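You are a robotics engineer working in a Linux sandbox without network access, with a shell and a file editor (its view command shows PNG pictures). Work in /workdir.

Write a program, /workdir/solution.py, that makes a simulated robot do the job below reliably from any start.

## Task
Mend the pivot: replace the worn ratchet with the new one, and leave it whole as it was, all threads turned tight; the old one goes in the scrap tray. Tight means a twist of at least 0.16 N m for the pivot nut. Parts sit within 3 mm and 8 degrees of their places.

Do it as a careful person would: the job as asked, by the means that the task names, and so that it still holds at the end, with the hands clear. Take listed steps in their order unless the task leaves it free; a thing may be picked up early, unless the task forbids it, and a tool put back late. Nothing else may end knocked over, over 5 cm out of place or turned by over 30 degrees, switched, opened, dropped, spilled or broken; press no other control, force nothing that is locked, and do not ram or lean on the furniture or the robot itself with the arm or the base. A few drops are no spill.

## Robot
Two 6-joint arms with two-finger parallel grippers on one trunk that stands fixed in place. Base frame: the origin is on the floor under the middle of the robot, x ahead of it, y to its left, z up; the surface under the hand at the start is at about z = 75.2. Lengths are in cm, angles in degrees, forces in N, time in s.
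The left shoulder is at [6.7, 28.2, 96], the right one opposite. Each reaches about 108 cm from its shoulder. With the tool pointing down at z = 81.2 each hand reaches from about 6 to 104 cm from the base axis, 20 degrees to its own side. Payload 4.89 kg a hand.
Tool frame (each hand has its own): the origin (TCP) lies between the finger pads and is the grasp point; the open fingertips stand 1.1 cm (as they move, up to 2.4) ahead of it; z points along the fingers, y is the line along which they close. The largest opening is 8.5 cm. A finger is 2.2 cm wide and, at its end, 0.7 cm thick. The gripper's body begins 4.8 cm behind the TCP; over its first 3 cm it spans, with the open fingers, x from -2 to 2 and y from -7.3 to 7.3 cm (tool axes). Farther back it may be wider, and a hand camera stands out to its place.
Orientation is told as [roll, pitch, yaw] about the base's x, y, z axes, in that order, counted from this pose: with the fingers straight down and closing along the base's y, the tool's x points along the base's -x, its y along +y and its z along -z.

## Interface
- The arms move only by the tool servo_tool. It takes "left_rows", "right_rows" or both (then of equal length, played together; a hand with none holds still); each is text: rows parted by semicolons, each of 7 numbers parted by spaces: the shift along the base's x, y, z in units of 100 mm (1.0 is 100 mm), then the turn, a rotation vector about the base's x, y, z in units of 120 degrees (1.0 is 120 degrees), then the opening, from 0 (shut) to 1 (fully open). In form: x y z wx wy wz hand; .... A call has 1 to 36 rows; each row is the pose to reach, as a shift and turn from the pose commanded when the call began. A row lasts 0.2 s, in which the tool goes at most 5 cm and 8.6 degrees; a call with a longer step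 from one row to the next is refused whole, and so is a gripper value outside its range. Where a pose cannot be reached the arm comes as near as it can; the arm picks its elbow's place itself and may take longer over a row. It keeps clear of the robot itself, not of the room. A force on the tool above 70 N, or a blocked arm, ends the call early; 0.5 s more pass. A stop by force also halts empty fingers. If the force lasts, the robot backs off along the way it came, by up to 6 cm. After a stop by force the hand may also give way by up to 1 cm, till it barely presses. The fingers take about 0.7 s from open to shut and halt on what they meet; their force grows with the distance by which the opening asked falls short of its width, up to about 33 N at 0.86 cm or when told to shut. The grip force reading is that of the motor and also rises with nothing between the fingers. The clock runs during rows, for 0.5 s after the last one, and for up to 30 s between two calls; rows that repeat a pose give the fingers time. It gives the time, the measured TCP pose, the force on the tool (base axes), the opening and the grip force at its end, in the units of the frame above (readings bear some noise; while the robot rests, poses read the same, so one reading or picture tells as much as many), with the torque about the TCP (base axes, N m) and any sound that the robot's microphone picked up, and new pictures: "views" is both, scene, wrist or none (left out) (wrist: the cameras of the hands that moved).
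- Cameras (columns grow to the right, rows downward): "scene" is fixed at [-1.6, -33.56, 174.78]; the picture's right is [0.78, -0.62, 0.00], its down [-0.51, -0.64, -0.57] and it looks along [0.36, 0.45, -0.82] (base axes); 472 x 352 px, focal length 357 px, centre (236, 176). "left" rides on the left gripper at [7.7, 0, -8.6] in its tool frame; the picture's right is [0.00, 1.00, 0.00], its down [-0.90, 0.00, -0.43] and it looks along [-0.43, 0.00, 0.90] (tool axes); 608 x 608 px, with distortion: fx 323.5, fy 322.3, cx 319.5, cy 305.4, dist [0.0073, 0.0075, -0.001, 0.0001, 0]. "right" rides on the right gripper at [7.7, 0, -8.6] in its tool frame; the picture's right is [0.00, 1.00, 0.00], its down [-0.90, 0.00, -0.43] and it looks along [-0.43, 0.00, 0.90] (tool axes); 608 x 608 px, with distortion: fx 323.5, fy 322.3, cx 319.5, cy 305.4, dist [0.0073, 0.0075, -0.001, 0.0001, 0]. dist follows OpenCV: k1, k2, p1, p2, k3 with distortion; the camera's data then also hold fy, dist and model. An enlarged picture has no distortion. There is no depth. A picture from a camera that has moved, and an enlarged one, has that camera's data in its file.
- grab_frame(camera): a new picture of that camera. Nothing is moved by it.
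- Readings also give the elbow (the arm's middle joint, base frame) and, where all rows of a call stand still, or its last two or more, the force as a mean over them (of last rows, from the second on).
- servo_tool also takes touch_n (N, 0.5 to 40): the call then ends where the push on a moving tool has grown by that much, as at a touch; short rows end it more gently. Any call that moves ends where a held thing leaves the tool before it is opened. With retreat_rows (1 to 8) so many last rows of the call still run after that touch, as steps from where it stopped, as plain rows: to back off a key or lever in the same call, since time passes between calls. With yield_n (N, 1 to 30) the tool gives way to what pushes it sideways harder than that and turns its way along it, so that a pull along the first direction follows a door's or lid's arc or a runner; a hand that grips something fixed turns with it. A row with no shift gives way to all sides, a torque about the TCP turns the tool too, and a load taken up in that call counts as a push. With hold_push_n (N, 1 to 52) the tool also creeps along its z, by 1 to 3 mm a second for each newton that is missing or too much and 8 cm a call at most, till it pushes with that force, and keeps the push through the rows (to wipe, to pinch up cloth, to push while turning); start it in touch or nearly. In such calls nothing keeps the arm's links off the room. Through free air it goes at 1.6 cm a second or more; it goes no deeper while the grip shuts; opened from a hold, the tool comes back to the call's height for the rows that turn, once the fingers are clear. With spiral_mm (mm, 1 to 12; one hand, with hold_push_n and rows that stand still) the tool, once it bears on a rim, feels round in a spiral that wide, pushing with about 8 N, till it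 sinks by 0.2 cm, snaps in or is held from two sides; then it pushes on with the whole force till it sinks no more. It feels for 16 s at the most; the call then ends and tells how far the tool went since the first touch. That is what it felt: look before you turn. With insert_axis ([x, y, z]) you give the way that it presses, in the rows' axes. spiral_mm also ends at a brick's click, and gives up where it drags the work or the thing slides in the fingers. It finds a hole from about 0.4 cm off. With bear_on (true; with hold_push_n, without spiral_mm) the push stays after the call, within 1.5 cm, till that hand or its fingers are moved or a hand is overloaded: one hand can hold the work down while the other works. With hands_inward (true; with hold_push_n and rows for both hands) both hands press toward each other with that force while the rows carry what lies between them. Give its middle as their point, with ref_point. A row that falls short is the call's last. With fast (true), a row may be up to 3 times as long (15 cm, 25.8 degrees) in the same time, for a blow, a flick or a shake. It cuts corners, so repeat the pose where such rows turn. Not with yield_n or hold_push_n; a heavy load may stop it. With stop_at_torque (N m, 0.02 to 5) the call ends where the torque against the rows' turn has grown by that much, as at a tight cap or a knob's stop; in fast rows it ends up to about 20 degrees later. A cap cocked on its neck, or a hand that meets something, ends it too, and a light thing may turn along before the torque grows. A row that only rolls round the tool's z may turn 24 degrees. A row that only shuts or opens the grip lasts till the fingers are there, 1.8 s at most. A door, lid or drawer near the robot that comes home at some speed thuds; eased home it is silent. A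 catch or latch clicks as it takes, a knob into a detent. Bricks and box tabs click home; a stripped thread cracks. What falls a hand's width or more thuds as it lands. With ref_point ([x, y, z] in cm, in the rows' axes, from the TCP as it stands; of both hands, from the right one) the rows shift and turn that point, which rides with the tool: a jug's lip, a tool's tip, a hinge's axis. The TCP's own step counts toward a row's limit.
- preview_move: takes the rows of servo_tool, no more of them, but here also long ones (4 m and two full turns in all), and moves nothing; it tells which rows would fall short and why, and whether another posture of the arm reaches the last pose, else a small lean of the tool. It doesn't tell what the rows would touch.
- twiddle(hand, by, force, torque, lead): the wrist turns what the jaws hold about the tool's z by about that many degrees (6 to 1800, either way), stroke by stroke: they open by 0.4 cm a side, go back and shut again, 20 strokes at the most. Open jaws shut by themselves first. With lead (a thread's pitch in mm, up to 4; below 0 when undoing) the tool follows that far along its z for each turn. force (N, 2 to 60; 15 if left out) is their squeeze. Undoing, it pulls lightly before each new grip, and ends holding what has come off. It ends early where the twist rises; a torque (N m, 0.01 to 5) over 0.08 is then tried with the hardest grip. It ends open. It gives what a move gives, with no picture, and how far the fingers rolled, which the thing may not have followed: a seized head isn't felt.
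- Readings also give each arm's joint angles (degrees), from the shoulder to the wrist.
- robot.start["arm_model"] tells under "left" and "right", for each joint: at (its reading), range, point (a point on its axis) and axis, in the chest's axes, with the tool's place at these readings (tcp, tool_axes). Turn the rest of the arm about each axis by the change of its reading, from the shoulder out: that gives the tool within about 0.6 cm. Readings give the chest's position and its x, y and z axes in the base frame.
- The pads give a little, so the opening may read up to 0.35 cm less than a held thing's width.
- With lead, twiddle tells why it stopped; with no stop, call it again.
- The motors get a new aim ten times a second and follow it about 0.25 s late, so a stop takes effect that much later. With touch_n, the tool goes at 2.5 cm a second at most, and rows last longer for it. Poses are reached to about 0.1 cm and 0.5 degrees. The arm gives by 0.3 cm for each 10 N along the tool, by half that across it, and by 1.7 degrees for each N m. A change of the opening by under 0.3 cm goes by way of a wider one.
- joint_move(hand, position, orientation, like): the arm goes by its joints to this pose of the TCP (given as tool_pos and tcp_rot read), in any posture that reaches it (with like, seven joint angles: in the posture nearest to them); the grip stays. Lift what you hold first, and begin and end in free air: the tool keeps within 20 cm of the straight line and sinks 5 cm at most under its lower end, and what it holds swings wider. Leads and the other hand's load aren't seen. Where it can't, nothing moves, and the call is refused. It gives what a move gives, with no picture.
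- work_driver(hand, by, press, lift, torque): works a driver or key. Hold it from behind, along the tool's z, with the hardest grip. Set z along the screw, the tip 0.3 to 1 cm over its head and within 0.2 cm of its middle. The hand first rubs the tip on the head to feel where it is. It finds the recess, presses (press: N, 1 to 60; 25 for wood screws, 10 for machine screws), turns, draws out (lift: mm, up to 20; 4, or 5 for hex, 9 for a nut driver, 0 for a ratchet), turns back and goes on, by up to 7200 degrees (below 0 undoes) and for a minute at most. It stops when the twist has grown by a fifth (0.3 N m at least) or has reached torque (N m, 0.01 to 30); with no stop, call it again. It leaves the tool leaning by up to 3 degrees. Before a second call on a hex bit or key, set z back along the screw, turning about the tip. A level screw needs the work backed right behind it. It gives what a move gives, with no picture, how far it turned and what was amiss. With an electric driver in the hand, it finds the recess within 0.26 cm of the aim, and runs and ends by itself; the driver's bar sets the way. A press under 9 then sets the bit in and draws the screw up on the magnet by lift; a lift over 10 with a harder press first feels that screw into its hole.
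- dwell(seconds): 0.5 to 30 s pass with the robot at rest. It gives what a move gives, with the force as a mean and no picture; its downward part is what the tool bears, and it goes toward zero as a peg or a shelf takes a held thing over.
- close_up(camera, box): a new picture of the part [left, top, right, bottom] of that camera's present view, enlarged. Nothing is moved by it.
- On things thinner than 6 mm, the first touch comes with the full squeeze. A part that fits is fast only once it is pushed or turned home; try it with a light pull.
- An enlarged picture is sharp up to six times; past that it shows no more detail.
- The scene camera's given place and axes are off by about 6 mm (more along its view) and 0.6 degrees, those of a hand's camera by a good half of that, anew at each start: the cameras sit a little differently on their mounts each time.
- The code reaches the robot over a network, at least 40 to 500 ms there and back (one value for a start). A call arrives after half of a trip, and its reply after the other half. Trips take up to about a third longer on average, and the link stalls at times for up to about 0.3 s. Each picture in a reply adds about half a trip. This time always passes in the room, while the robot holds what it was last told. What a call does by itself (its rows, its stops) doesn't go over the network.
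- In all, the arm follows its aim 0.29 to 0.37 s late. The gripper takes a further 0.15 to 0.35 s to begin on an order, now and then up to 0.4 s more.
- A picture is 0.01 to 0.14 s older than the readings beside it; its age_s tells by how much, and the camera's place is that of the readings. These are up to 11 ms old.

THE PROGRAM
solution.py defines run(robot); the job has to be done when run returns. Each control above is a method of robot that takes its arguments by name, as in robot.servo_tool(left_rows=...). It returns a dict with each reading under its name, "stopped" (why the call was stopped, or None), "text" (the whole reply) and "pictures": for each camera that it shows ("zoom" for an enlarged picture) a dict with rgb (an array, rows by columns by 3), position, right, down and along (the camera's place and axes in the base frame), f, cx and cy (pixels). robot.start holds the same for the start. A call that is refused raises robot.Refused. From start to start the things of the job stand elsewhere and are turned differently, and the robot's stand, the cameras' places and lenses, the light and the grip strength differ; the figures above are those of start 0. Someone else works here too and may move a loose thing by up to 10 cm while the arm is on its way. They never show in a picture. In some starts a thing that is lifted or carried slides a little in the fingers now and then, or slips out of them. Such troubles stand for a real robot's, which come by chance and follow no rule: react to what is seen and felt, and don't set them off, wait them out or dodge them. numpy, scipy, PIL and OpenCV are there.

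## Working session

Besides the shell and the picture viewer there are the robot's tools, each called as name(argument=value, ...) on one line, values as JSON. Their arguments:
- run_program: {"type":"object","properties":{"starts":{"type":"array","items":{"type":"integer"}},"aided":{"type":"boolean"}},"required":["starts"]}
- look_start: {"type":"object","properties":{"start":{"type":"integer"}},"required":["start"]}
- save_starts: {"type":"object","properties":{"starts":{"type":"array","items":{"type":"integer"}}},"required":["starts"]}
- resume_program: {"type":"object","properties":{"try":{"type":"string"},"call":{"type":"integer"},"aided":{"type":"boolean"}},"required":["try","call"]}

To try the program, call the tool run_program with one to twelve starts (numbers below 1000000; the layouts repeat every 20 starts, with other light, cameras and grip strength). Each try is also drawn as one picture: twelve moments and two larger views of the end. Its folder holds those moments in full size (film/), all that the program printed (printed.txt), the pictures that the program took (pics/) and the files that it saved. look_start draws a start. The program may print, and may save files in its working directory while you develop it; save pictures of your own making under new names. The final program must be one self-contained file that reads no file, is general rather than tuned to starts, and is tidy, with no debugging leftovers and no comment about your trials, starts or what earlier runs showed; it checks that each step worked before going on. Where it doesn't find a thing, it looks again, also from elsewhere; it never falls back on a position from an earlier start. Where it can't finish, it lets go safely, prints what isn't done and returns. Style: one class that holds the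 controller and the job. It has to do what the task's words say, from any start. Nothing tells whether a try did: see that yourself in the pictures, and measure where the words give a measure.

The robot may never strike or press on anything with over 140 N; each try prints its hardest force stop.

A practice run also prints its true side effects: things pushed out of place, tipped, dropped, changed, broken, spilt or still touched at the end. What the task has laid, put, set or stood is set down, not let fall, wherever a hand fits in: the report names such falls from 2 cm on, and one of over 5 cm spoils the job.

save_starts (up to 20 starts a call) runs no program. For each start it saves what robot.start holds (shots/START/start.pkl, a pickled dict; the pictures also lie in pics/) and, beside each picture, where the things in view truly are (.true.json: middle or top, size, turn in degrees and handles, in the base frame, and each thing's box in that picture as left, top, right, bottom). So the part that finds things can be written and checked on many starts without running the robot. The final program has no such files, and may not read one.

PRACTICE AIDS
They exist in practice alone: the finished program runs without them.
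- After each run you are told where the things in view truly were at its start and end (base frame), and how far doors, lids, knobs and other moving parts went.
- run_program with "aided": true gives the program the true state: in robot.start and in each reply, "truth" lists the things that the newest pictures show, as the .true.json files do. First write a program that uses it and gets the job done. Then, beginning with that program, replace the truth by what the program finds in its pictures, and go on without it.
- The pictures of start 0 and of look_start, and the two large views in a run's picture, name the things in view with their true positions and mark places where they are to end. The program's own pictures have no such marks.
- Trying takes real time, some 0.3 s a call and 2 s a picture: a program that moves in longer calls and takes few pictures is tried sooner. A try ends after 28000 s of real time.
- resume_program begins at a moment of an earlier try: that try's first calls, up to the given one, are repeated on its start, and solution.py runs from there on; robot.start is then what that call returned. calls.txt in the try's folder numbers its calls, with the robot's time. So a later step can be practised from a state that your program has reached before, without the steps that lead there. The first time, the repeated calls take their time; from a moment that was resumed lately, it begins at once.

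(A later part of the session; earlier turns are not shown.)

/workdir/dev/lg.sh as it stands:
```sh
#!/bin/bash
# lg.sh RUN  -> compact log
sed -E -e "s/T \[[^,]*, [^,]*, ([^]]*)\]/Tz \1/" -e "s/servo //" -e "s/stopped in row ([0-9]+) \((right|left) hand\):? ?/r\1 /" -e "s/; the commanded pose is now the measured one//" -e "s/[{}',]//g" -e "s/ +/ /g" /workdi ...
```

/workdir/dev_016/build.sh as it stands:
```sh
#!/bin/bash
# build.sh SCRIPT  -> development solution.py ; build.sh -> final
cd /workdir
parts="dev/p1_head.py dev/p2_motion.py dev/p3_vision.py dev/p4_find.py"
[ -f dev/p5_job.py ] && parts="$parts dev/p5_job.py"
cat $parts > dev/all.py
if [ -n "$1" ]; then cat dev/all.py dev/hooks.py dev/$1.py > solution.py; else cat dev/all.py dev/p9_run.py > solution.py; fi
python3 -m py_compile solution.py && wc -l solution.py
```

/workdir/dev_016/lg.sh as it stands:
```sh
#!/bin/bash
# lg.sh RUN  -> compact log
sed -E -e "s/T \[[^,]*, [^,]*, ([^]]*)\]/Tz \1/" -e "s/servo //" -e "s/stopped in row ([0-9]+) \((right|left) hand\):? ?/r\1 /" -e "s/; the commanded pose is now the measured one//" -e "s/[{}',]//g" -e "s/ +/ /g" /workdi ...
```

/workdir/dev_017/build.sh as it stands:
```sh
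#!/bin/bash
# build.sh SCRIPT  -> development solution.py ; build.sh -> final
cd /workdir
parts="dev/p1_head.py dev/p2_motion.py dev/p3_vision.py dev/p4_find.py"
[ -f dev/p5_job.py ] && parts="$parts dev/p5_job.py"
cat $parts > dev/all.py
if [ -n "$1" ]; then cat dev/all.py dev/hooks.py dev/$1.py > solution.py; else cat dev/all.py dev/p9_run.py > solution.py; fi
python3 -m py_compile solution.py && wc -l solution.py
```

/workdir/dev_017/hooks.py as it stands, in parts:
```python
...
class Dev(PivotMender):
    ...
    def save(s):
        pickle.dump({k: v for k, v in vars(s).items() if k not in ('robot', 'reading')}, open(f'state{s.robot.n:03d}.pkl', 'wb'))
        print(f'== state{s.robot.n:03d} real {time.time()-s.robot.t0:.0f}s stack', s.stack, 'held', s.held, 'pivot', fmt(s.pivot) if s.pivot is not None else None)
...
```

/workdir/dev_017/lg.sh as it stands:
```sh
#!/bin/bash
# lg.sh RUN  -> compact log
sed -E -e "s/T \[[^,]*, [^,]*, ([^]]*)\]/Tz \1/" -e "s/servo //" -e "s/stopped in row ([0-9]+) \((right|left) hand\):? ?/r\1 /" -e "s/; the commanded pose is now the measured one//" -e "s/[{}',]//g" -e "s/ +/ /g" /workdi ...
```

run_program(starts=[0,1,4,5,6,9], aided=true)

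```text
start 0: the program ran to its end; ended at 187 s after 86 calls; force stops 0; side effects: none; picture: runs/018_start0/film.png
truly, at the start (base frame, cm): new ratchet middle [26.0, -14.0, 76.9], turned -90.0 degrees; visor carrier middle [42.9, 5.6, 104.7], turned -90.0 degrees; pivot cover middle [42.9, 4.4, 105.4], turned -90.0 degrees; pawl middle [42.9, 1.4, 103.6], turned -90.0 degrees; pivot nut middle [42.9, 4.5, 106.3], turned -90.0 degrees; worn ratchet middle [42.9, 4.4, 103.4], turned -90.0 degrees; scrap tray top [27.1, 19.8, 76.2], turned -90.0 degrees; green helmet middle [43.2, 4.2, 91.9], turned -90.0 degrees
truly, at the end (base frame, cm): new ratchet middle [26.0, -14.0, 76.9], turned -90.0 degrees; visor carrier middle [42.9, 5.8, 104.7], turned -89.0 degrees; pivot cover middle [43.0, 4.6, 105.4], turned -89.0 degrees; pawl middle [43.0, 1.5, 103.6], turned -89.0 degrees; pivot nut middle [56.9, -43.3, 75.5], turned 113.0 degrees; worn ratchet middle [42.9, 4.5, 103.4], turned -89.0 degrees; scrap tray top [27.1, 19.8, 76.2], turned -90.0 degrees; divider middle [41.5, -39.7, 78.8], turned 0.0 degrees; divider stand middle [41.5, -39.7, 76.0], turned -90.0 degrees; cloth caddy middle [47.0, -28.2, 77.0], turned -90.0 degrees; green helmet middle [43.2, 4.2, 91.8], turned -89.0 degrees; green cloth middle [30.8, 38.4, 76.9]; pink cloth middle [46.1, 36.2, 76.4]
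EXC AttributeError("Can't get local object 'PivotMender.free_space.<locals>.gap'")
real 483.75482630729675 clock 187.0 calls 86

start 1: the program ran to its end; ended at 204 s after 86 calls; force stops 0; side effects: none; picture: runs/018_start1/film.png
truly, at the start (base frame, cm): new ratchet middle [31.0, -19.0, 76.9], turned -90.0 degrees; visor carrier middle [47.9, 0.6, 104.7], turned -90.0 degrees; pivot cover middle [47.9, -0.6, 105.4], turned -90.0 degrees; pawl middle [47.9, -3.6, 103.6], turned -90.0 degrees; pivot nut middle [47.9, -0.5, 106.3], turned -90.0 degrees; worn ratchet middle [47.9, -0.6, 103.4], turned -90.0 degrees; scrap tray top [32.1, 14.8, 76.2], turned -90.0 degrees; green helmet middle [48.2, -0.8, 91.9], turned -90.0 degrees
truly, at the end (base frame, cm): new ratchet middle [31.0, -19.0, 76.9], turned -90.0 degrees; visor carrier middle [47.9, 0.7, 104.7], turned -90.0 degrees; pivot cover middle [47.9, -0.6, 105.4], turned -90.0 degrees; pawl middle [47.9, -3.6, 103.6], turned -90.0 degrees; pivot nut middle [60.8, -48.1, 75.5], turned 112.0 degrees; worn ratchet middle [47.8, -0.6, 103.4], turned -90.0 degrees; scrap tray top [32.1, 14.8, 76.2], turned -90.0 degrees; divider middle [46.5, -44.7, 78.8], turned 0.0 degrees; divider stand middle [46.5, -44.7, 76.0], turned -90.0 degrees; cloth caddy middle [52.0, -33.2, 77.0], turned -90.0 degrees; green cloth middle [35.8, 33.4, 76.9]
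EXC AttributeError("Can't get local object 'PivotMender.free_space.<locals>.gap'")
real 520.1403694152832 clock 203.0 calls 86

start 4: the program ran to its end; ended at 210 s after 86 calls; force stops 0; side effects: none; picture: runs/018_start4/film.png
truly, at the start (base frame, cm): new ratchet middle [31.0, -14.0, 76.9], turned -90.0 degrees; visor carrier middle [47.9, 5.6, 104.7], turned -90.0 degrees; pivot cover middle [47.9, 4.4, 105.4], turned -90.0 degrees; pawl middle [47.9, 1.4, 103.6], turned -90.0 degrees; pivot nut middle [47.9, 4.5, 106.3], turned -90.0 degrees; worn ratchet middle [47.9, 4.4, 103.4], turned -90.0 degrees; scrap tray top [32.1, 19.8, 76.2], turned -90.0 degrees; green helmet middle [48.2, 4.2, 91.9], turned -90.0 degrees
truly, at the end (base frame, cm): new ratchet middle [31.0, -14.0, 76.9], turned -90.0 degrees; visor carrier middle [47.9, 5.7, 104.7], turned -90.0 degrees; pivot cover middle [47.9, 4.4, 105.4], turned -90.0 degrees; pawl middle [47.9, 1.4, 103.6], turned -90.0 degrees; pivot nut middle [60.9, -42.8, 75.5], turned 113.0 degrees; worn ratchet middle [47.9, 4.4, 103.4], turned -90.0 degrees; scrap tray top [32.1, 19.8, 76.2], turned -90.0 degrees; divider middle [46.5, -39.7, 78.8], turned 0.0 degrees; divider stand middle [46.5, -39.7, 76.0], turned -90.0 degrees; cloth caddy middle [52.0, -28.2, 77.0], turned -90.0 degrees; green cloth middle [35.8, 38.4, 76.9]; green helmet middle [48.2, 4.2, 91.9], turned -90.0 degrees
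EXC AttributeError("Can't get local object 'PivotMender.free_space.<locals>.gap'")
real 524.6466746330261 clock 209.1 calls 86

start 5: the program ran to its end; ended at 185 s after 89 calls; force stops 0; side effects: none; picture: runs/018_start5/film.png
truly, at the start (base frame, cm): new ratchet middle [31.0, -19.0, 76.9], turned -90.0 degrees; visor carrier middle [47.9, 0.6, 104.7], turned -90.0 degrees; pivot cover middle [47.9, -0.6, 105.4], turned -90.0 degrees; pawl middle [47.9, -3.6, 103.6], turned -90.0 degrees; pivot nut middle [47.9, -0.5, 106.3], turned -90.0 degrees; worn ratchet middle [47.9, -0.6, 103.4], turned -90.0 degrees; scrap tray top [32.1, 14.8, 76.2], turned -90.0 degrees; green helmet middle [48.2, -0.8, 91.9], turned -90.0 degrees
truly, at the end (base frame, cm): new ratchet middle [31.0, -19.0, 76.9], turned -90.0 degrees; visor carrier middle [47.9, 0.7, 104.7], turned -90.0 degrees; pivot cover middle [47.9, -0.6, 105.4], turned -90.0 degrees; pawl middle [47.9, -3.6, 103.6], turned -90.0 degrees; pivot nut middle [60.9, -47.8, 75.5], turned 113.0 degrees; worn ratchet middle [47.9, -0.6, 103.4], turned -90.0 degrees; scrap tray top [32.1, 14.8, 76.2], turned -90.0 degrees; divider middle [46.5, -44.7, 78.8], turned 0.0 degrees; divider stand middle [46.5, -44.7, 76.0], turned -90.0 degrees; cloth caddy middle [52.0, -33.2, 77.0], turned -90.0 degrees; green cloth middle [35.8, 33.4, 76.9]
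EXC AttributeError("Can't get local object 'PivotMender.free_space.<locals>.gap'")
real 489.7178807258606 clock 184.8 calls 89

start 6: the program ran to its end; ended at 192 s after 83 calls; force stops 0; side effects: none; picture: runs/018_start6/film.png
truly, at the start (base frame, cm): new ratchet middle [31.0, -29.0, 76.9], turned -90.0 degrees; visor carrier middle [47.9, -9.4, 104.7], turned -90.0 degrees; pivot cover middle [47.9, -10.6, 105.4], turned -90.0 degrees; pawl middle [47.9, -13.6, 103.6], turned -90.0 degrees; pivot nut middle [47.9, -10.5, 106.3], turned -90.0 degrees; worn ratchet middle [47.9, -10.6, 103.4], turned -90.0 degrees; scrap tray top [32.1, 4.8, 76.2], turned -90.0 degrees; green helmet middle [48.2, -10.8, 91.9], turned -90.0 degrees
truly, at the end (base frame, cm): new ratchet middle [31.0, -29.0, 76.9], turned -90.0 degrees; visor carrier middle [47.9, -9.3, 104.7], turned -90.0 degrees; pivot cover middle [47.9, -10.6, 105.4], turned -90.0 degrees; pawl middle [47.9, -13.6, 103.6], turned -90.0 degrees; pivot nut middle [62.8, -57.9, 75.5], turned -158.0 degrees; worn ratchet middle [47.8, -10.6, 103.4], turned -90.0 degrees; scrap tray top [32.1, 4.8, 76.2], turned -90.0 degrees; divider middle [46.5, -54.7, 78.8], turned 0.0 degrees; divider stand middle [46.5, -54.7, 76.0], turned -90.0 degrees; cloth caddy middle [52.0, -43.2, 77.0], turned -90.0 degrees; green cloth middle [35.8, 23.4, 76.9]
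EXC AttributeError("Can't get local object 'PivotMender.free_space.<locals>.gap'")
real 477.8862762451172 clock 191.5 calls 83

start 9: the program ran to its end; ended at 205 s after 87 calls; force stops 0; side effects: none; picture: runs/018_start9/film.png
truly, at the start (base frame, cm): new ratchet middle [31.0, -19.0, 76.9], turned -90.0 degrees; visor carrier middle [47.9, 0.6, 104.7], turned -90.0 degrees; pivot cover middle [47.9, -0.6, 105.4], turned -90.0 degrees; pawl middle [47.9, -3.6, 103.6], turned -90.0 degrees; pivot nut middle [47.9, -0.5, 106.3], turned -90.0 degrees; worn ratchet middle [47.9, -0.6, 103.4], turned -90.0 degrees; scrap tray top [32.1, 14.8, 76.2], turned -90.0 degrees; green helmet middle [48.2, -0.8, 91.9], turned -90.0 degrees
truly, at the end (base frame, cm): new ratchet middle [31.0, -19.0, 76.9], turned -90.0 degrees; visor carrier middle [48.0, 0.8, 104.7], turned -89.0 degrees; pivot cover middle [48.0, -0.4, 105.4], turned -89.0 degrees; pawl middle [48.0, -3.5, 103.6], turned -89.0 degrees; pivot nut middle [61.8, -48.3, 75.5], turned 112.0 degrees; worn ratchet middle [47.9, -0.5, 103.4], turned -89.0 degrees; scrap tray top [32.1, 14.8, 76.2], turned -90.0 degrees; divider middle [46.5, -44.7, 78.8], turned 0.0 degrees; divider stand middle [46.5, -44.7, 76.0], turned -90.0 degrees; cloth caddy middle [52.0, -33.2, 77.0], turned -90.0 degrees; green cloth middle [35.8, 33.4, 76.9]
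EXC AttributeError("Can't get local object 'PivotMender.free_space.<locals>.gap'")
real 524.8846526145935 clock 204.4 calls 87
```

```bash
cd /workdir; sed -i "s/if k not in ('robot', 'reading')}/if k not in ('robot', 'reading', 'bench')}/" dev/hooks.py; dev/build.sh s2; dev/lg.sh 018_start0 | tail -32
```

```text
1420 solution.py
#70 t=149 r [42.93 4.42 108.92] [-0.4 -1.3 -116.6] F [-0.2 0.0 1.0] Tz -0.04 o 3.65 g 0.0 
#71 t=150 r [42.93 4.43 108.91] [-0.4 -1.4 -116.6] F [0.0 -0.1 0.2] Tz -0.01 o 2.37 g 32.9 
#72 t=154 r [42.86 4.5 108.98] [0.6 -1.6 -161.3] F [-1.0 2.5 -0.1] Tz -0.02 o 2.37 g 33.1 stop_at_torque: 0.2 
#73 t=156 r [42.84 4.47 108.99] [0.5 -1.5 -161.3] F [-0.4 2.6 0.0] Tz -0.03 o 2.37 g 32.8 touch_n: 3.0 STOP r5 touch 
#74 t=160 r [43.04 4.45 109.0] [-0.5 -1.2 -116.5] F [0.1 -0.3 0.0] Tz -0.01 o 3.61 g 0.0 
#75 t=162 r [43.01 4.47 109.01] [-0.5 -1.2 -116.5] F [-0.9 0.3 0.5] Tz -0.01 o 2.4 g 32.5 
#76 t=166 r [42.9 4.39 109.13] [0.6 -1.4 -161.5] F [-0.7 2.3 -0.1] Tz 0.0 o 2.4 g 32.7 stop_at_torque: 0.2 
#77 t=168 r [42.92 4.45 109.61] [0.7 -1.4 -161.6] F [0.8 -0.4 -0.2] Tz -0.02 o 2.4 g 33.2 touch_n: 3.0 
#78 t=169 r [42.92 4.45 109.61] [0.7 -1.4 -161.6] F [-0.1 -0.7 -1.0] Tz 0.01 o 2.4 g 32.9 
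#79 t=170 r [43.01 4.41 110.34] [0.7 -1.4 -161.6] F [-0.1 0.7 1.0] Tz -0.01 o 2.4 g 32.9 touch_n: 8.0 
 parking pivot nut [ 14.028 -47.472 -27.252] 90.0
#80 t=176 r [56.84 -43.2 86.81] [-0.1 0.2 90.1] F [0.4 0.1 0.1] Tz -0.01 o 2.4 g 32.9 
#81 t=178 r [56.85 -43.19 82.44] [-0.1 0.2 90.1] F [-0.1 -0.7 0.9] Tz -0.02 o 2.4 g 32.5 touch_n: 8.0 
#82 t=180 r [56.84 -43.22 79.67] [0.0 0.2 90.1] F [0.3 0.6 0.6] Tz 0.0 o 2.4 g 33.1 touch_n: 4.0 
#83 t=184 r [56.89 -43.24 77.68] [-0.1 0.2 90.1] F [-0.1 1.0 1.0] Tz -0.03 o 2.4 g 32.9 touch_n: 3.0 STOP r16 touch 
#84 t=186 r [56.89 -43.24 77.69] [-0.1 0.2 90.1] F [0.6 -0.4 0.6] Tz 0.0 o 3.51 g 0.1 
#85 t=187 r [56.96 -43.19 81.71] [-0.1 0.2 90.1] F [0.8 -1.0 -0.7] Tz 0.01 o 3.51 g 0.0 
 see v[86] pivot nut: match 0.71 support 0.76 [ 56.817 -43.374 74.898] hd 90.1 tilt [0.2 2.6] (truth [56.9 -43.3 75.5] 113.0 0)
Traceback (most recent call last):
 File "solution.py" line 1411 in run
 try: script(m)
 ~~~~~~^^^
 File "solution.py" line 1419 in script
 whole(m)
 ~~~~~^^^
 File "solution.py" line 1407 in whole
 m.persist(step *args); m.save()
 ~~~~~~^^
 File "solution.py" line 1378 in save
 pickle.dump(k: v for k v in vars(s).items() if k not in (robot reading) open(fstates.robot.n:03d.pkl wb))
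 ~~~~~~~~~~~^^^^^^^^^^^^^^^^^^^^^^^^^^^^^^^^^^^^^^^^^^^^^^^^^^^^^^^^^^^^^^^^^^^^^^^^^^^^^^^^^^^^^^^^^^^^^^^^^^^^^^^^^^^^^^
AttributeError: Cant get local object PivotMender.free_space.<locals>.gap
```

run_program(starts=[0,1,2,3,4,5,6,7,8,9], aided=true)

```text
start 0: the program ran to its end; ended at 559 s after 241 calls; force stops 0; side effects: pivot arm is still touched; picture: runs/019_start0/film.png
truly, at the start (base frame, cm): new ratchet middle [26.0, -14.0, 76.9], turned -90.0 degrees; visor carrier middle [42.9, 5.6, 104.7], turned -90.0 degrees; pivot cover middle [42.9, 4.4, 105.4], turned -90.0 degrees; pawl middle [42.9, 1.4, 103.6], turned -90.0 degrees; pivot nut middle [42.9, 4.5, 106.3], turned -90.0 degrees; worn ratchet middle [42.9, 4.4, 103.4], turned -90.0 degrees; scrap tray top [27.1, 19.8, 76.2], turned -90.0 degrees; green helmet middle [43.2, 4.2, 91.9], turned -90.0 degrees
truly, at the end (base frame, cm): new ratchet middle [43.0, 4.3, 103.4], turned -92.0 degrees; damper ring middle [43.1, 4.3, 104.0], turned -84.0 degrees; visor carrier middle [56.3, -52.4, 77.9], turned 37.0 degrees; pivot cover middle [36.6, -47.7, 75.3], turned -89.0 degrees; pawl middle [43.2, 1.3, 103.5], turned -89.0 degrees; pivot nut middle [57.4, -43.2, 75.5], turned 112.0 degrees; worn ratchet middle [26.9, 19.7, 76.5], turned -179.0 degrees; scrap tray top [27.1, 19.8, 76.2], turned -90.0 degrees; divider middle [41.5, -39.7, 78.8], turned 0.0 degrees; divider stand middle [41.5, -39.7, 76.0], turned -90.0 degrees; cloth caddy middle [47.0, -28.2, 77.0], turned -90.0 degrees; green helmet middle [43.2, 4.2, 91.8], turned -89.0 degrees; green cloth middle [30.8, 38.4, 76.9]; pink cloth middle [46.1, 36.2, 76.4]
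Trying again: the right hand does not reach its goal.
Trying again: something lies where the visor carrier should go.
Trying again: something lies where the visor carrier should go.
Trying again: something lies where the visor carrier should go.
Trying again: something lies where the visor carrier should go.
EXC RuntimeError('something lies where the visor carrier should go')
real 1138.6947922706604 clock 559.4 calls 241

start 1: the program ran to its end; ended at 744 s after 316 calls; force stops 0; side effects: none; picture: runs/019_start1/film.png
truly, at the start (base frame, cm): new ratchet middle [31.0, -19.0, 76.9], turned -90.0 degrees; visor carrier middle [47.9, 0.6, 104.7], turned -90.0 degrees; pivot cover middle [47.9, -0.6, 105.4], turned -90.0 degrees; pawl middle [47.9, -3.6, 103.6], turned -90.0 degrees; pivot nut middle [47.9, -0.5, 106.3], turned -90.0 degrees; worn ratchet middle [47.9, -0.6, 103.4], turned -90.0 degrees; scrap tray top [32.1, 14.8, 76.2], turned -90.0 degrees; green helmet middle [48.2, -0.8, 91.9], turned -90.0 degrees
truly, at the end (base frame, cm): new ratchet middle [48.0, -0.6, 103.4], turned -91.0 degrees; visor carrier middle [48.0, 0.6, 104.7], turned -89.0 degrees; pivot cover middle [48.1, -0.6, 105.4], turned -89.0 degrees; pawl middle [48.1, -3.6, 103.7], turned -88.0 degrees; pivot nut middle [48.0, -0.6, 106.3], turned 87.0 degrees; worn ratchet middle [31.9, 14.7, 76.5], turned 169.0 degrees; scrap tray top [32.1, 14.8, 76.2], turned -90.0 degrees; green cloth middle [35.8, 33.4, 76.9]; green helmet middle [48.2, -0.8, 91.8], turned -88.0 degrees; divider middle [46.5, -44.7, 78.8], turned 0.0 degrees
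Trying again: stopped in row 5 (right hand): the held thing left the tool; the commanded pose is now the measu
real 1679.118724346161 clock 743.0 calls 316

start 2: the program ran to its end; ended at 645 s after 261 calls; force stops 0; side effects: none; picture: runs/019_start2/film.png
truly, at the start (base frame, cm): new ratchet middle [31.0, -29.0, 76.9], turned -90.0 degrees; visor carrier middle [47.9, -9.4, 104.7], turned -90.0 degrees; pivot cover middle [47.9, -10.6, 105.4], turned -90.0 degrees; pawl middle [47.9, -13.6, 103.6], turned -90.0 degrees; pivot nut middle [47.9, -10.5, 106.3], turned -90.0 degrees; worn ratchet middle [47.9, -10.6, 103.4], turned -90.0 degrees; scrap tray top [32.1, 4.8, 76.2], turned -90.0 degrees; green helmet middle [48.2, -10.8, 91.9], turned -90.0 degrees
truly, at the end (base frame, cm): new ratchet middle [47.8, -10.6, 103.4], turned -90.0 degrees; damper ring middle [47.8, -10.6, 104.1], turned -91.0 degrees; visor carrier middle [47.9, -32.4, 76.1], turned 145.0 degrees; pivot cover middle [53.3, -61.6, 75.3], turned -91.0 degrees; pawl middle [47.9, -13.6, 103.6], turned -90.0 degrees; pivot nut middle [60.6, -57.7, 75.5], turned -158.0 degrees; worn ratchet middle [31.8, 4.7, 76.5], turned 180.0 degrees; scrap tray top [32.1, 4.8, 76.2], turned -90.0 degrees; cloth caddy middle [52.0, -43.2, 77.0], turned -90.0 degrees; green helmet middle [48.2, -10.8, 91.9], turned -90.0 degrees; cradle board middle [45.0, -11.0, 77.6], turned -90.0 degrees; divider middle [46.5, -54.7, 78.8], turned 0.0 degrees; divider stand middle [46.5, -54.7, 76.0], turned -90.0 degrees; pivot leaflet middle [74.5, -11.0, 89.0], turned -90.0 degrees; scrap tray middle [32.1, 4.8, 77.2], turned -90.0 degrees; green cloth middle [35.8, 23.4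, 76.9]
Trying again: stopped in row 8 (right hand): the held thing left the tool; the commanded pose is now the measu
Trying again: a finger met something beside the visor carrier.
Trying again: a finger met something beside the visor carrier.
Trying again: a finger met something beside the visor carrier.
Trying again: a finger met something beside the visor carrier.
Trying again: a finger met something beside the visor carrier.
EXC RuntimeError('a finger met something beside the visor carrier')
real 1243.6846344470978 clock 645.2 calls 261

start 3: the program ran to its end; ended at 1055 s after 408 calls; force stops 0; side effects: none; picture: runs/019_start3/film.png
truly, at the start (base frame, cm): new ratchet middle [26.0, -19.0, 76.9], turned -90.0 degrees; visor carrier middle [42.9, 0.6, 104.7], turned -90.0 degrees; pivot cover middle [42.9, -0.6, 105.4], turned -90.0 degrees; pawl middle [42.9, -3.6, 103.6], turned -90.0 degrees; pivot nut middle [42.9, -0.5, 106.3], turned -90.0 degrees; worn ratchet middle [42.9, -0.6, 103.4], turned -90.0 degrees; scrap tray top [27.1, 14.8, 76.2], turned -90.0 degrees; green helmet middle [43.2, -0.8, 91.9], turned -90.0 degrees
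truly, at the end (base frame, cm): new ratchet middle [43.3, -5.0, 102.2], turned -117.0 degrees; damper ring middle [43.3, -5.3, 102.8], turned -126.0 degrees; visor carrier middle [43.1, 1.2, 103.4], turned -93.0 degrees; pivot cover middle [46.9, -52.0, 75.3], turned -90.0 degrees; pawl middle [41.7, -7.5, 101.6], turned -123.0 degrees; pivot nut middle [55.6, -47.8, 75.5], turned 112.0 degrees; worn ratchet middle [26.8, 14.8, 76.5], turned 178.0 degrees; scrap tray top [27.1, 14.8, 76.2], turned -90.0 degrees; divider middle [41.5, -44.7, 78.8], turned 0.0 degrees; divider stand middle [41.5, -44.7, 76.0], turned -90.0 degrees; green cloth middle [30.8, 33.4, 76.9]; cloth caddy middle [47.0, -33.2, 77.0], turned -90.0 degrees; pink cloth middle [46.1, 31.2, 76.4]
Trying again: the visor carrier does not show on the stud.
Trying again: the stud does not show.
Trying again: the stud does not show.
Trying again: the visor carrier does not show on the stud.
Trying again: the visor carrier is nowhere to be seen.
EXC RuntimeError('the visor carrier is nowhere to be seen')
real 1975.8475902080536 clock 1039.6 calls 408

start 4: the program ran to its end; ended at 601 s after 226 calls; force stops 0; side effects: pivot arm is still touched; picture: runs/019_start4/film.png
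truly, at the start (base frame, cm): new ratchet middle [31.0, -14.0, 76.9], turned -90.0 degrees; visor carrier middle [47.9, 5.6, 104.7], turned -90.0 degrees; pivot cover middle [47.9, 4.4, 105.4], turned -90.0 degrees; pawl middle [47.9, 1.4, 103.6], turned -90.0 degrees; pivot nut middle [47.9, 4.5, 106.3], turned -90.0 degrees; worn ratchet middle [47.9, 4.4, 103.4], turned -90.0 degrees; scrap tray top [32.1, 19.8, 76.2], turned -90.0 degrees; green helmet middle [48.2, 4.2, 91.9], turned -90.0 degrees
truly, at the end (base frame, cm): new ratchet middle [47.9, 4.4, 103.4], turned -91.0 degrees; damper ring middle [47.9, 4.4, 104.1], turned -94.0 degrees; visor carrier middle [64.4, -51.7, 77.8], turned 87.0 degrees; pivot cover middle [45.4, -48.0, 75.3], turned -100.0 degrees; pawl middle [47.9, 1.3, 103.6], turned -90.0 degrees; pivot nut middle [60.9, -42.8, 75.5], turned 113.0 degrees; worn ratchet middle [32.0, 19.7, 76.5], turned -180.0 degrees; scrap tray top [32.1, 19.8, 76.2], turned -90.0 degrees; divider middle [46.5, -39.7, 78.8], turned 0.0 degrees; divider stand middle [46.5, -39.7, 76.0], turned -90.0 degrees; cloth caddy middle [52.0, -28.2, 77.0], turned -90.0 degrees; green cloth middle [35.8, 38.4, 76.9]; green helmet middle [48.2, 4.2, 91.9], turned -90.0 degrees
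Trying again: the visor carrier does not show between the fingers.
Trying again: something lies where the visor carrier should go.
Trying again: something lies where the visor carrier should go.
Trying again: something lies where the visor carrier should go.
Trying again: something lies where the visor carrier should go.
EXC RuntimeError('something lies where the visor carrier should go')
real 1214.4589903354645 clock 600.9 calls 226

start 5: the program ran to its end; ended at 704 s after 339 calls; force stops 0; side effects: none; picture: runs/019_start5/film.png
truly, at the start (base frame, cm): new ratchet middle [31.0, -19.0, 76.9], turned -90.0 degrees; visor carrier middle [47.9, 0.6, 104.7], turned -90.0 degrees; pivot cover middle [47.9, -0.6, 105.4], turned -90.0 degrees; pawl middle [47.9, -3.6, 103.6], turned -90.0 degrees; pivot nut middle [47.9, -0.5, 106.3], turned -90.0 degrees; worn ratchet middle [47.9, -0.6, 103.4], turned -90.0 degrees; scrap tray top [32.1, 14.8, 76.2], turned -90.0 degrees; green helmet middle [48.2, -0.8, 91.9], turned -90.0 degrees
truly, at the end (base frame, cm): new ratchet middle [48.0, -0.8, 103.4], turned -92.0 degrees; damper ring middle [48.1, -0.8, 104.0], turned -93.0 degrees; visor carrier middle [48.1, 0.5, 104.7], turned -92.0 degrees; pivot cover middle [48.1, -0.9, 105.4], turned -79.0 degrees; pawl middle [48.0, -3.8, 103.5], turned -91.0 degrees; pivot nut middle [48.1, -0.8, 106.3], turned 83.0 degrees; worn ratchet middle [32.0, 14.9, 76.5], turned -179.0 degrees; scrap tray top [32.1, 14.8, 76.2], turned -90.0 degrees; green cloth middle [35.8, 33.4, 76.9]; green helmet middle [48.2, -0.8, 91.8], turned -91.0 degrees; divider middle [46.5, -44.7, 78.8], turned 0.0 degrees
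Trying again: the pivot cover is not where it was.
real 1521.9828066825867 clock 703.9 calls 339

start 6: the program ran to its end; ended at 819 s after 353 calls; force stops 0; side effects: none; picture: runs/019_start6/film.png
truly, at the start (base frame, cm): new ratchet middle [31.0, -29.0, 76.9], turned -90.0 degrees; visor carrier middle [47.9, -9.4, 104.7], turned -90.0 degrees; pivot cover middle [47.9, -10.6, 105.4], turned -90.0 degrees; pawl middle [47.9, -13.6, 103.6], turned -90.0 degrees; pivot nut middle [47.9, -10.5, 106.3], turned -90.0 degrees; worn ratchet middle [47.9, -10.6, 103.4], turned -90.0 degrees; scrap tray top [32.1, 4.8, 76.2], turned -90.0 degrees; green helmet middle [48.2, -10.8, 91.9], turned -90.0 degrees
truly, at the end (base frame, cm): new ratchet middle [48.0, -10.7, 103.4], turned -92.0 degrees; damper ring middle [48.0, -10.7, 104.0], turned -91.0 degrees; visor carrier middle [48.1, -9.5, 104.7], turned -94.0 degrees; pivot cover middle [48.1, -10.8, 105.4], turned -128.0 degrees; pawl middle [47.9, -13.7, 103.5], turned -91.0 degrees; pivot nut middle [48.1, -10.7, 106.3], turned 175.0 degrees; worn ratchet middle [31.8, 4.6, 76.5], turned -180.0 degrees; scrap tray top [32.1, 4.8, 76.2], turned -90.0 degrees; green helmet middle [48.2, -10.8, 91.9], turned -91.0 degrees; green cloth middle [35.8, 23.4, 76.9]
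Trying again: the visor carrier does not show between the fingers.
Trying again: the visor carrier is not where it was.
real 1675.4514989852905 clock 818.3 calls 353

start 7: the program ran to its end; ended at 792 s after 353 calls; force stops 0; side effects: none; picture: runs/019_start7/film.png
truly, at the start (base frame, cm): new ratchet middle [26.0, -19.0, 76.9], turned -90.0 degrees; visor carrier middle [42.9, 0.6, 104.7], turned -90.0 degrees; pivot cover middle [42.9, -0.6, 105.4], turned -90.0 degrees; pawl middle [42.9, -3.6, 103.6], turned -90.0 degrees; pivot nut middle [42.9, -0.5, 106.3], turned -90.0 degrees; worn ratchet middle [42.9, -0.6, 103.4], turned -90.0 degrees; scrap tray top [27.1, 14.8, 76.2], turned -90.0 degrees; green helmet middle [43.2, -0.8, 91.9], turned -90.0 degrees
truly, at the end (base frame, cm): new ratchet middle [43.1, -0.7, 103.4], turned -9.0 degrees; visor carrier middle [43.1, 0.5, 104.7], turned -90.0 degrees; pivot cover middle [43.1, -0.8, 105.4], turned -89.0 degrees; pawl middle [43.1, -3.7, 103.5], turned -89.0 degrees; pivot nut middle [43.1, -0.7, 106.3], turned 77.0 degrees; worn ratchet middle [27.0, 14.7, 76.5], turned -179.0 degrees; scrap tray top [27.1, 14.8, 76.2], turned -90.0 degrees; green helmet middle [43.2, -0.8, 91.8], turned -89.0 degrees; green cloth middle [30.8, 33.4, 76.9]; divider middle [41.5, -44.7, 78.8], turned 0.0 degrees; pink cloth middle [46.1, 31.2, 76.4]
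Trying again: the damper ring is not where it was.
Trying again: the visor carrier does not show between the fingers.
real 1626.4605777263641 clock 791.8 calls 353

start 8: the program ran to its end; ended at 897 s after 403 calls; force stops 0; side effects: none; picture: runs/019_start8/film.png
truly, at the start (base frame, cm): new ratchet middle [31.0, -14.0, 76.9], turned -90.0 degrees; visor carrier middle [47.9, 5.6, 104.7], turned -90.0 degrees; pivot cover middle [47.9, 4.4, 105.4], turned -90.0 degrees; pawl middle [47.9, 1.4, 103.6], turned -90.0 degrees; pivot nut middle [47.9, 4.5, 106.3], turned -90.0 degrees; worn ratchet middle [47.9, 4.4, 103.4], turned -90.0 degrees; scrap tray top [32.1, 19.8, 76.2], turned -90.0 degrees; green helmet middle [48.2, 4.2, 91.9], turned -90.0 degrees
truly, at the end (base frame, cm): new ratchet middle [48.3, 4.4, 103.4], turned -110.0 degrees; visor carrier middle [48.4, 5.6, 104.7], turned -99.0 degrees; pivot cover middle [48.3, 4.4, 105.4], turned -96.0 degrees; pawl middle [47.9, 1.4, 103.6], turned -96.0 degrees; pivot nut middle [48.4, 4.4, 106.3], turned 7.0 degrees; worn ratchet middle [32.0, 19.8, 76.5], turned 180.0 degrees; scrap tray top [32.1, 19.8, 76.2], turned -90.0 degrees; green cloth middle [35.8, 38.4, 76.9]; divider middle [46.5, -39.7, 78.8], turned 0.0 degrees; green helmet middle [48.2, 4.1, 91.8], turned -96.0 degrees
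Trying again: the visor carrier is not where it was.
Trying again: the visor carrier does not go on the stud.
Trying again: stopped in row 1 (right hand): the held thing left the tool; the commanded pose is now the measu
real 2115.57928609848 clock 896.6 calls 403

start 9: the program ran to its end; ended at 713 s after 308 calls; force stops 0; side effects: none; picture: runs/019_start9/film.png
truly, at the start (base frame, cm): new ratchet middle [31.0, -19.0, 76.9], turned -90.0 degrees; visor carrier middle [47.9, 0.6, 104.7], turned -90.0 degrees; pivot cover middle [47.9, -0.6, 105.4], turned -90.0 degrees; pawl middle [47.9, -3.6, 103.6], turned -90.0 degrees; pivot nut middle [47.9, -0.5, 106.3], turned -90.0 degrees; worn ratchet middle [47.9, -0.6, 103.4], turned -90.0 degrees; scrap tray top [32.1, 14.8, 76.2], turned -90.0 degrees; green helmet middle [48.2, -0.8, 91.9], turned -90.0 degrees
truly, at the end (base frame, cm): new ratchet middle [48.0, -0.6, 103.4], turned -79.0 degrees; visor carrier middle [48.0, 0.6, 104.7], turned -90.0 degrees; pivot cover middle [48.0, -0.7, 105.4], turned -90.0 degrees; pawl middle [47.9, -3.7, 103.6], turned -90.0 degrees; pivot nut middle [48.0, -0.7, 106.3], turned 86.0 degrees; worn ratchet middle [32.1, 14.6, 76.5], turned -180.0 degrees; scrap tray top [32.1, 14.8, 76.2], turned -90.0 degrees; green cloth middle [35.8, 33.4, 76.9]; green helmet middle [48.2, -0.8, 91.9], turned -90.0 degrees; divider middle [46.5, -44.7, 78.8], turned 0.0 degrees
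real 1503.9518716335297 clock 713.0 calls 308
```

```bash
cd /workdir; dev/lg.sh 019_start0 230 | awk '/step 9/{f=1} f' | head -60
```

```text
===== step 9: put on the visor carrier
#198 t=437 r [42.86 8.89 112.02] [-0.3 -0.2 90.5] F [-0.1 -0.1 0.0] Tz 0.0 o 8.47 g 0.0 
 see v[199] stud and guide pin: match 0.77 support 0.76 [ 42.803 4.387 103.06 ] hd 90.2 tilt [0.9 0.7] 
#200 t=442 r [48.86 -49.76 111.98] [-0.1 0.0 90.2] F [0.1 -0.4 -0.3] Tz 0.0 o 5.18 g 0.1 
#201 t=445 r [48.69 -49.82 88.4] [0.0 0.1 90.2] F [0.5 -0.2 0.1] Tz -0.02 o 5.18 g 0.0 
 see v[202] visor carrier: match 0.98 support 0.82 [ 48.679 -49.872 75.037] hd 96.8 tilt [-0.2 0.3] (truth [48.6 -48.6 75.3] -84.0 0)
#203 t=449 r [48.73 -49.83 80.39] [-0.1 0.2 90.2] F [-0.2 0.2 0.2] Tz 0.02 o 5.18 g 0.0 touch_n: 8.0 
 see v[202 204] visor carrier: match 1.01 support 0.82 [ 48.672 -49.846 74.969] hd 96.8 tilt [-0.1 -0.2] (truth [48.6 -48.6 75.3] -84.0 0)
#205 t=451 r [48.74 -49.76 78.92] [-0.1 0.2 90.2] F [-0.2 -0.3 -0.4] Tz 0.02 o 4.29 g 0.0 touch_n: 8.0 
#206 t=454 r [48.67 -49.7 77.36] [0.0 0.1 89.7] F [0.7 -0.4 0.0] Tz 0.0 o 4.29 g 0.0 touch_n: 4.0 
#207 t=456 r [48.73 -49.75 77.36] [0.0 0.1 89.7] F [-0.4 0.1 0.3] Tz 0.02 o 3.17 g 32.4 
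#208 t=457 r [48.68 -49.84 79.16] [0.0 0.1 89.7] F [-0.7 0.5 -0.2] Tz 0.0 o 3.17 g 33.3 touch_n: 8.0 
#209 t=463 r [42.8 4.46 110.4] [1.0 0.7 83.1] F [0.0 0.3 0.4] Tz 0.01 o 2.96 g 33.0 
#210 t=464 r [42.93 4.43 110.3] [0.9 0.7 83.1] F [-0.3 0.3 -0.4] Tz 0.02 o 2.96 g 32.5 
 see v[211] visor carrier: match 0.29 support 0.45 [ 42.82 3.718 107.585] hd 83.4 tilt [-2.5 -2.4] in tool [-0.663 -0.041 -2.759] hd 0.3 tilt [-3.2 3.2] (truth [42.3 3.8 107.0] 21.0 102)
 see v[212] visor carrier: match 0.40 support 0.44 [ 42.765 3.395 107.857] hd 82.0 tilt [-0.4 0.7] in tool [-0.993 -0.019 -2.491] hd -1.2 tilt [0.1 1.5] (truth [42.3 3.8 107.0] 21.0 102)
#213 t=466 r [42.84 5.35 110.01] [1.0 0.9 91.2] F [-1.8 -3.1 7.5] Tz -0.02 o 2.96 g 32.4 
#214 t=467 r [42.85 5.36 109.99] [0.9 0.9 91.2] F [-2.0 -3.4 7.8] Tz -0.03 o 2.96 g 32.6 
#215 t=469 r [42.92 5.32 109.95] [0.9 1.1 91.2] F [-0.3 -2.3 1.2] Tz 0.0 o 2.96 g 32.9 touch_n: 3.0 STOP r3 touch 
#216 t=470 r [42.97 5.51 109.96] [1.1 1.3 91.2] F [-1.1 -2.6 1.2] Tz 0.0 o 2.96 g 32.4 touch_n: 5.0 STOP r4 touch 
#217 t=471 r [43.05 5.57 110.33] [1.2 0.7 91.2] F [0.5 -1.7 0.0] Tz 0.0 o 2.96 g 33.0 touch_n: 8.0 
#218 t=473 r [42.97 9.0 112.1] [-0.1 -0.5 90.3] F [-0.1 -0.9 -0.1] Tz -0.02 o 2.96 g 33.1 
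#219 t=474 r [42.96 9.01 112.09] [-0.1 -0.4 90.3] F [0.2 0.1 0.3] Tz -0.01 o 2.96 g 32.6 
 see v[220] stud and guide pin: match 0.76 support 0.77 [ 43.094 4.393 103.055] hd 92.6 tilt [0.9 0.7] 
#221 t=475 r [43.19 5.7 110.53] [0.9 0.0 93.9] F [-1.1 4.2 7.3] Tz -0.04 o 2.96 g 32.6 
#222 t=476 r [43.18 5.7 110.53] [0.9 0.1 93.9] F [-2.2 3.9 6.4] Tz -0.05 o 2.96 g 33.3 
 see v[223] visor carrier: match 0.37 support 0.47 [ 43.134 4.803 107.989] hd 88.2 tilt [0.7 0.1] in tool [-0.855 0.016 -2.565] hd -5.7 tilt [0.1 0.3] (truth [42.7 4.9 107.3] 40.0 109)
#224 t=478 r [43.05 5.57 110.48] [0.9 -0.1 98.3] F [-2.5 6.8 16.8] Tz -0.03 o 2.96 g 33.1 
#225 t=480 r [43.04 5.55 110.16] [1.2 0.3 98.4] F [-4.7 9.6 25.5] Tz -0.01 o 2.96 g 32.7 
Trying again: the right hand does not reach its goal.
#226 t=481 r [43.18 5.22 110.63] [1.3 0.9 98.3] F [-2.0 -1.5 0.6] Tz 0.0 o 2.96 g 32.9 
 parking visor carrier [ 13.711 -57.021 -27.245] 90.0
#227 t=486 r [56.75 -51.66 86.72] [-0.5 0.2 90.5] F [0.2 -0.1 0.7] Tz 0.02 o 2.96 g 32.9 
#228 t=489 r [56.86 -51.74 82.28] [-0.1 -0.1 90.1] F [0.0 -0.9 -0.2] Tz 0.01 o 2.96 g 32.3 touch_n: 8.0 
#229 t=490 r [56.88 -51.72 80.78] [-0.1 0.1 90.1] F [-0.6 -0.4 1.0] Tz -0.03 o 2.96 g 32.7 touch_n: 4.0 STOP r6 touch 
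Trying again: something lies where the visor carrier should go.
#230 t=493 r [56.99 -51.86 111.65] [-0.1 0.0 90.1] F [-0.3 0.5 -0.1] Tz 0.02 o 2.96 g 33.0 
 parking visor carrier [ 13.711 -57.021 -27.245] 90.0
#231 t=506 r [56.89 -51.72 82.29] [-0.2 0.0 90.1] F [0.5 -0.8 -1.0] Tz 0.03 o 2.96 g 33.3 touch_n: 8.0 
#232 t=508 r [56.84 -51.67 80.79] [-0.2 0.1 90.1] F [0.4 0.5 1.4] Tz -0.03 o 2.96 g 32.0 touch_n: 4.0 STOP r6 touch 
Trying again: something lies where the visor carrier should go.
#233 t=511 r [56.86 -51.65 111.89] [-0.2 0.0 90.1] F [-0.2 -0.1 -0.7] Tz -0.02 o 2.96 g 32.8 
 parking visor carrier [ 13.711 -57.021 -27.245] 90.0
#234 t=523 r [56.83 -51.72 82.41] [-0.2 0.0 90.1] F [0.5 -0.2 -0.4] Tz 0.03 o 2.96 g 32.9 touch_n: 8.0 
#235 t=525 r [56.81 -51.75 80.81] [-0.2 0.1 90.1] F [0.2 -0.2 2.1] Tz 0.02 o 2.96 g 32.3 touch_n: 4.0 STOP r6 touch 
Trying again: something lies where the visor carrier should go.
#236 t=528 r [56.74 -51.71 111.72] [0.2 -0.3 90.1] F [-0.1 0.2 0.2] Tz 0.02 o 2.96 g 32.8 
 parking visor carrier [ 13.711 -57.021 -27.245] 90.0
#237 t=540 r [56.87 -51.66 82.31] [0.2 -0.3 90.1] F [0.6 0.1 -0.4] Tz -0.01 o 2.96 g 33.1 touch_n: 8.0 
#238 t=542 r [56.93 -51.7 80.8] [0.2 -0.2 90.1] F [1.0 -1.2 1.5] Tz -0.01 o 2.96 g 33.1 touch_n: 4.0 STOP r6 touch 
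Trying again: something lies where the visor carrier should go.
#239 t=545 r [57.05 -51.79 111.83] [0.2 -0.3 90.1] F [0.6 0.4 0.8] Tz 0.02 o 2.96 g 33.0 
 parking visor carrier [ 13.711 -57.021 -27.245] 90.0
#240 t=558 r [56.86 -51.75 82.31] [-0.1 0.0 89.6] F [0.2 -0.8 -0.2] Tz 0.04 o 2.96 g 32.5 touch_n: 8.0 
#241 t=559 r [56.79 -51.68 80.81] [-0.1 0.1 89.6] F [0.9 0.8 1.5] Tz -0.02 o 2.96 g 32.6 touch_n: 4.0 STOP r5 touch 
Traceback (most recent call last):
 File "solution.py" line 1411 in run
 try: script(m)
 ~~~~~~^^^
 File "solution.py" line 1419 in script
```

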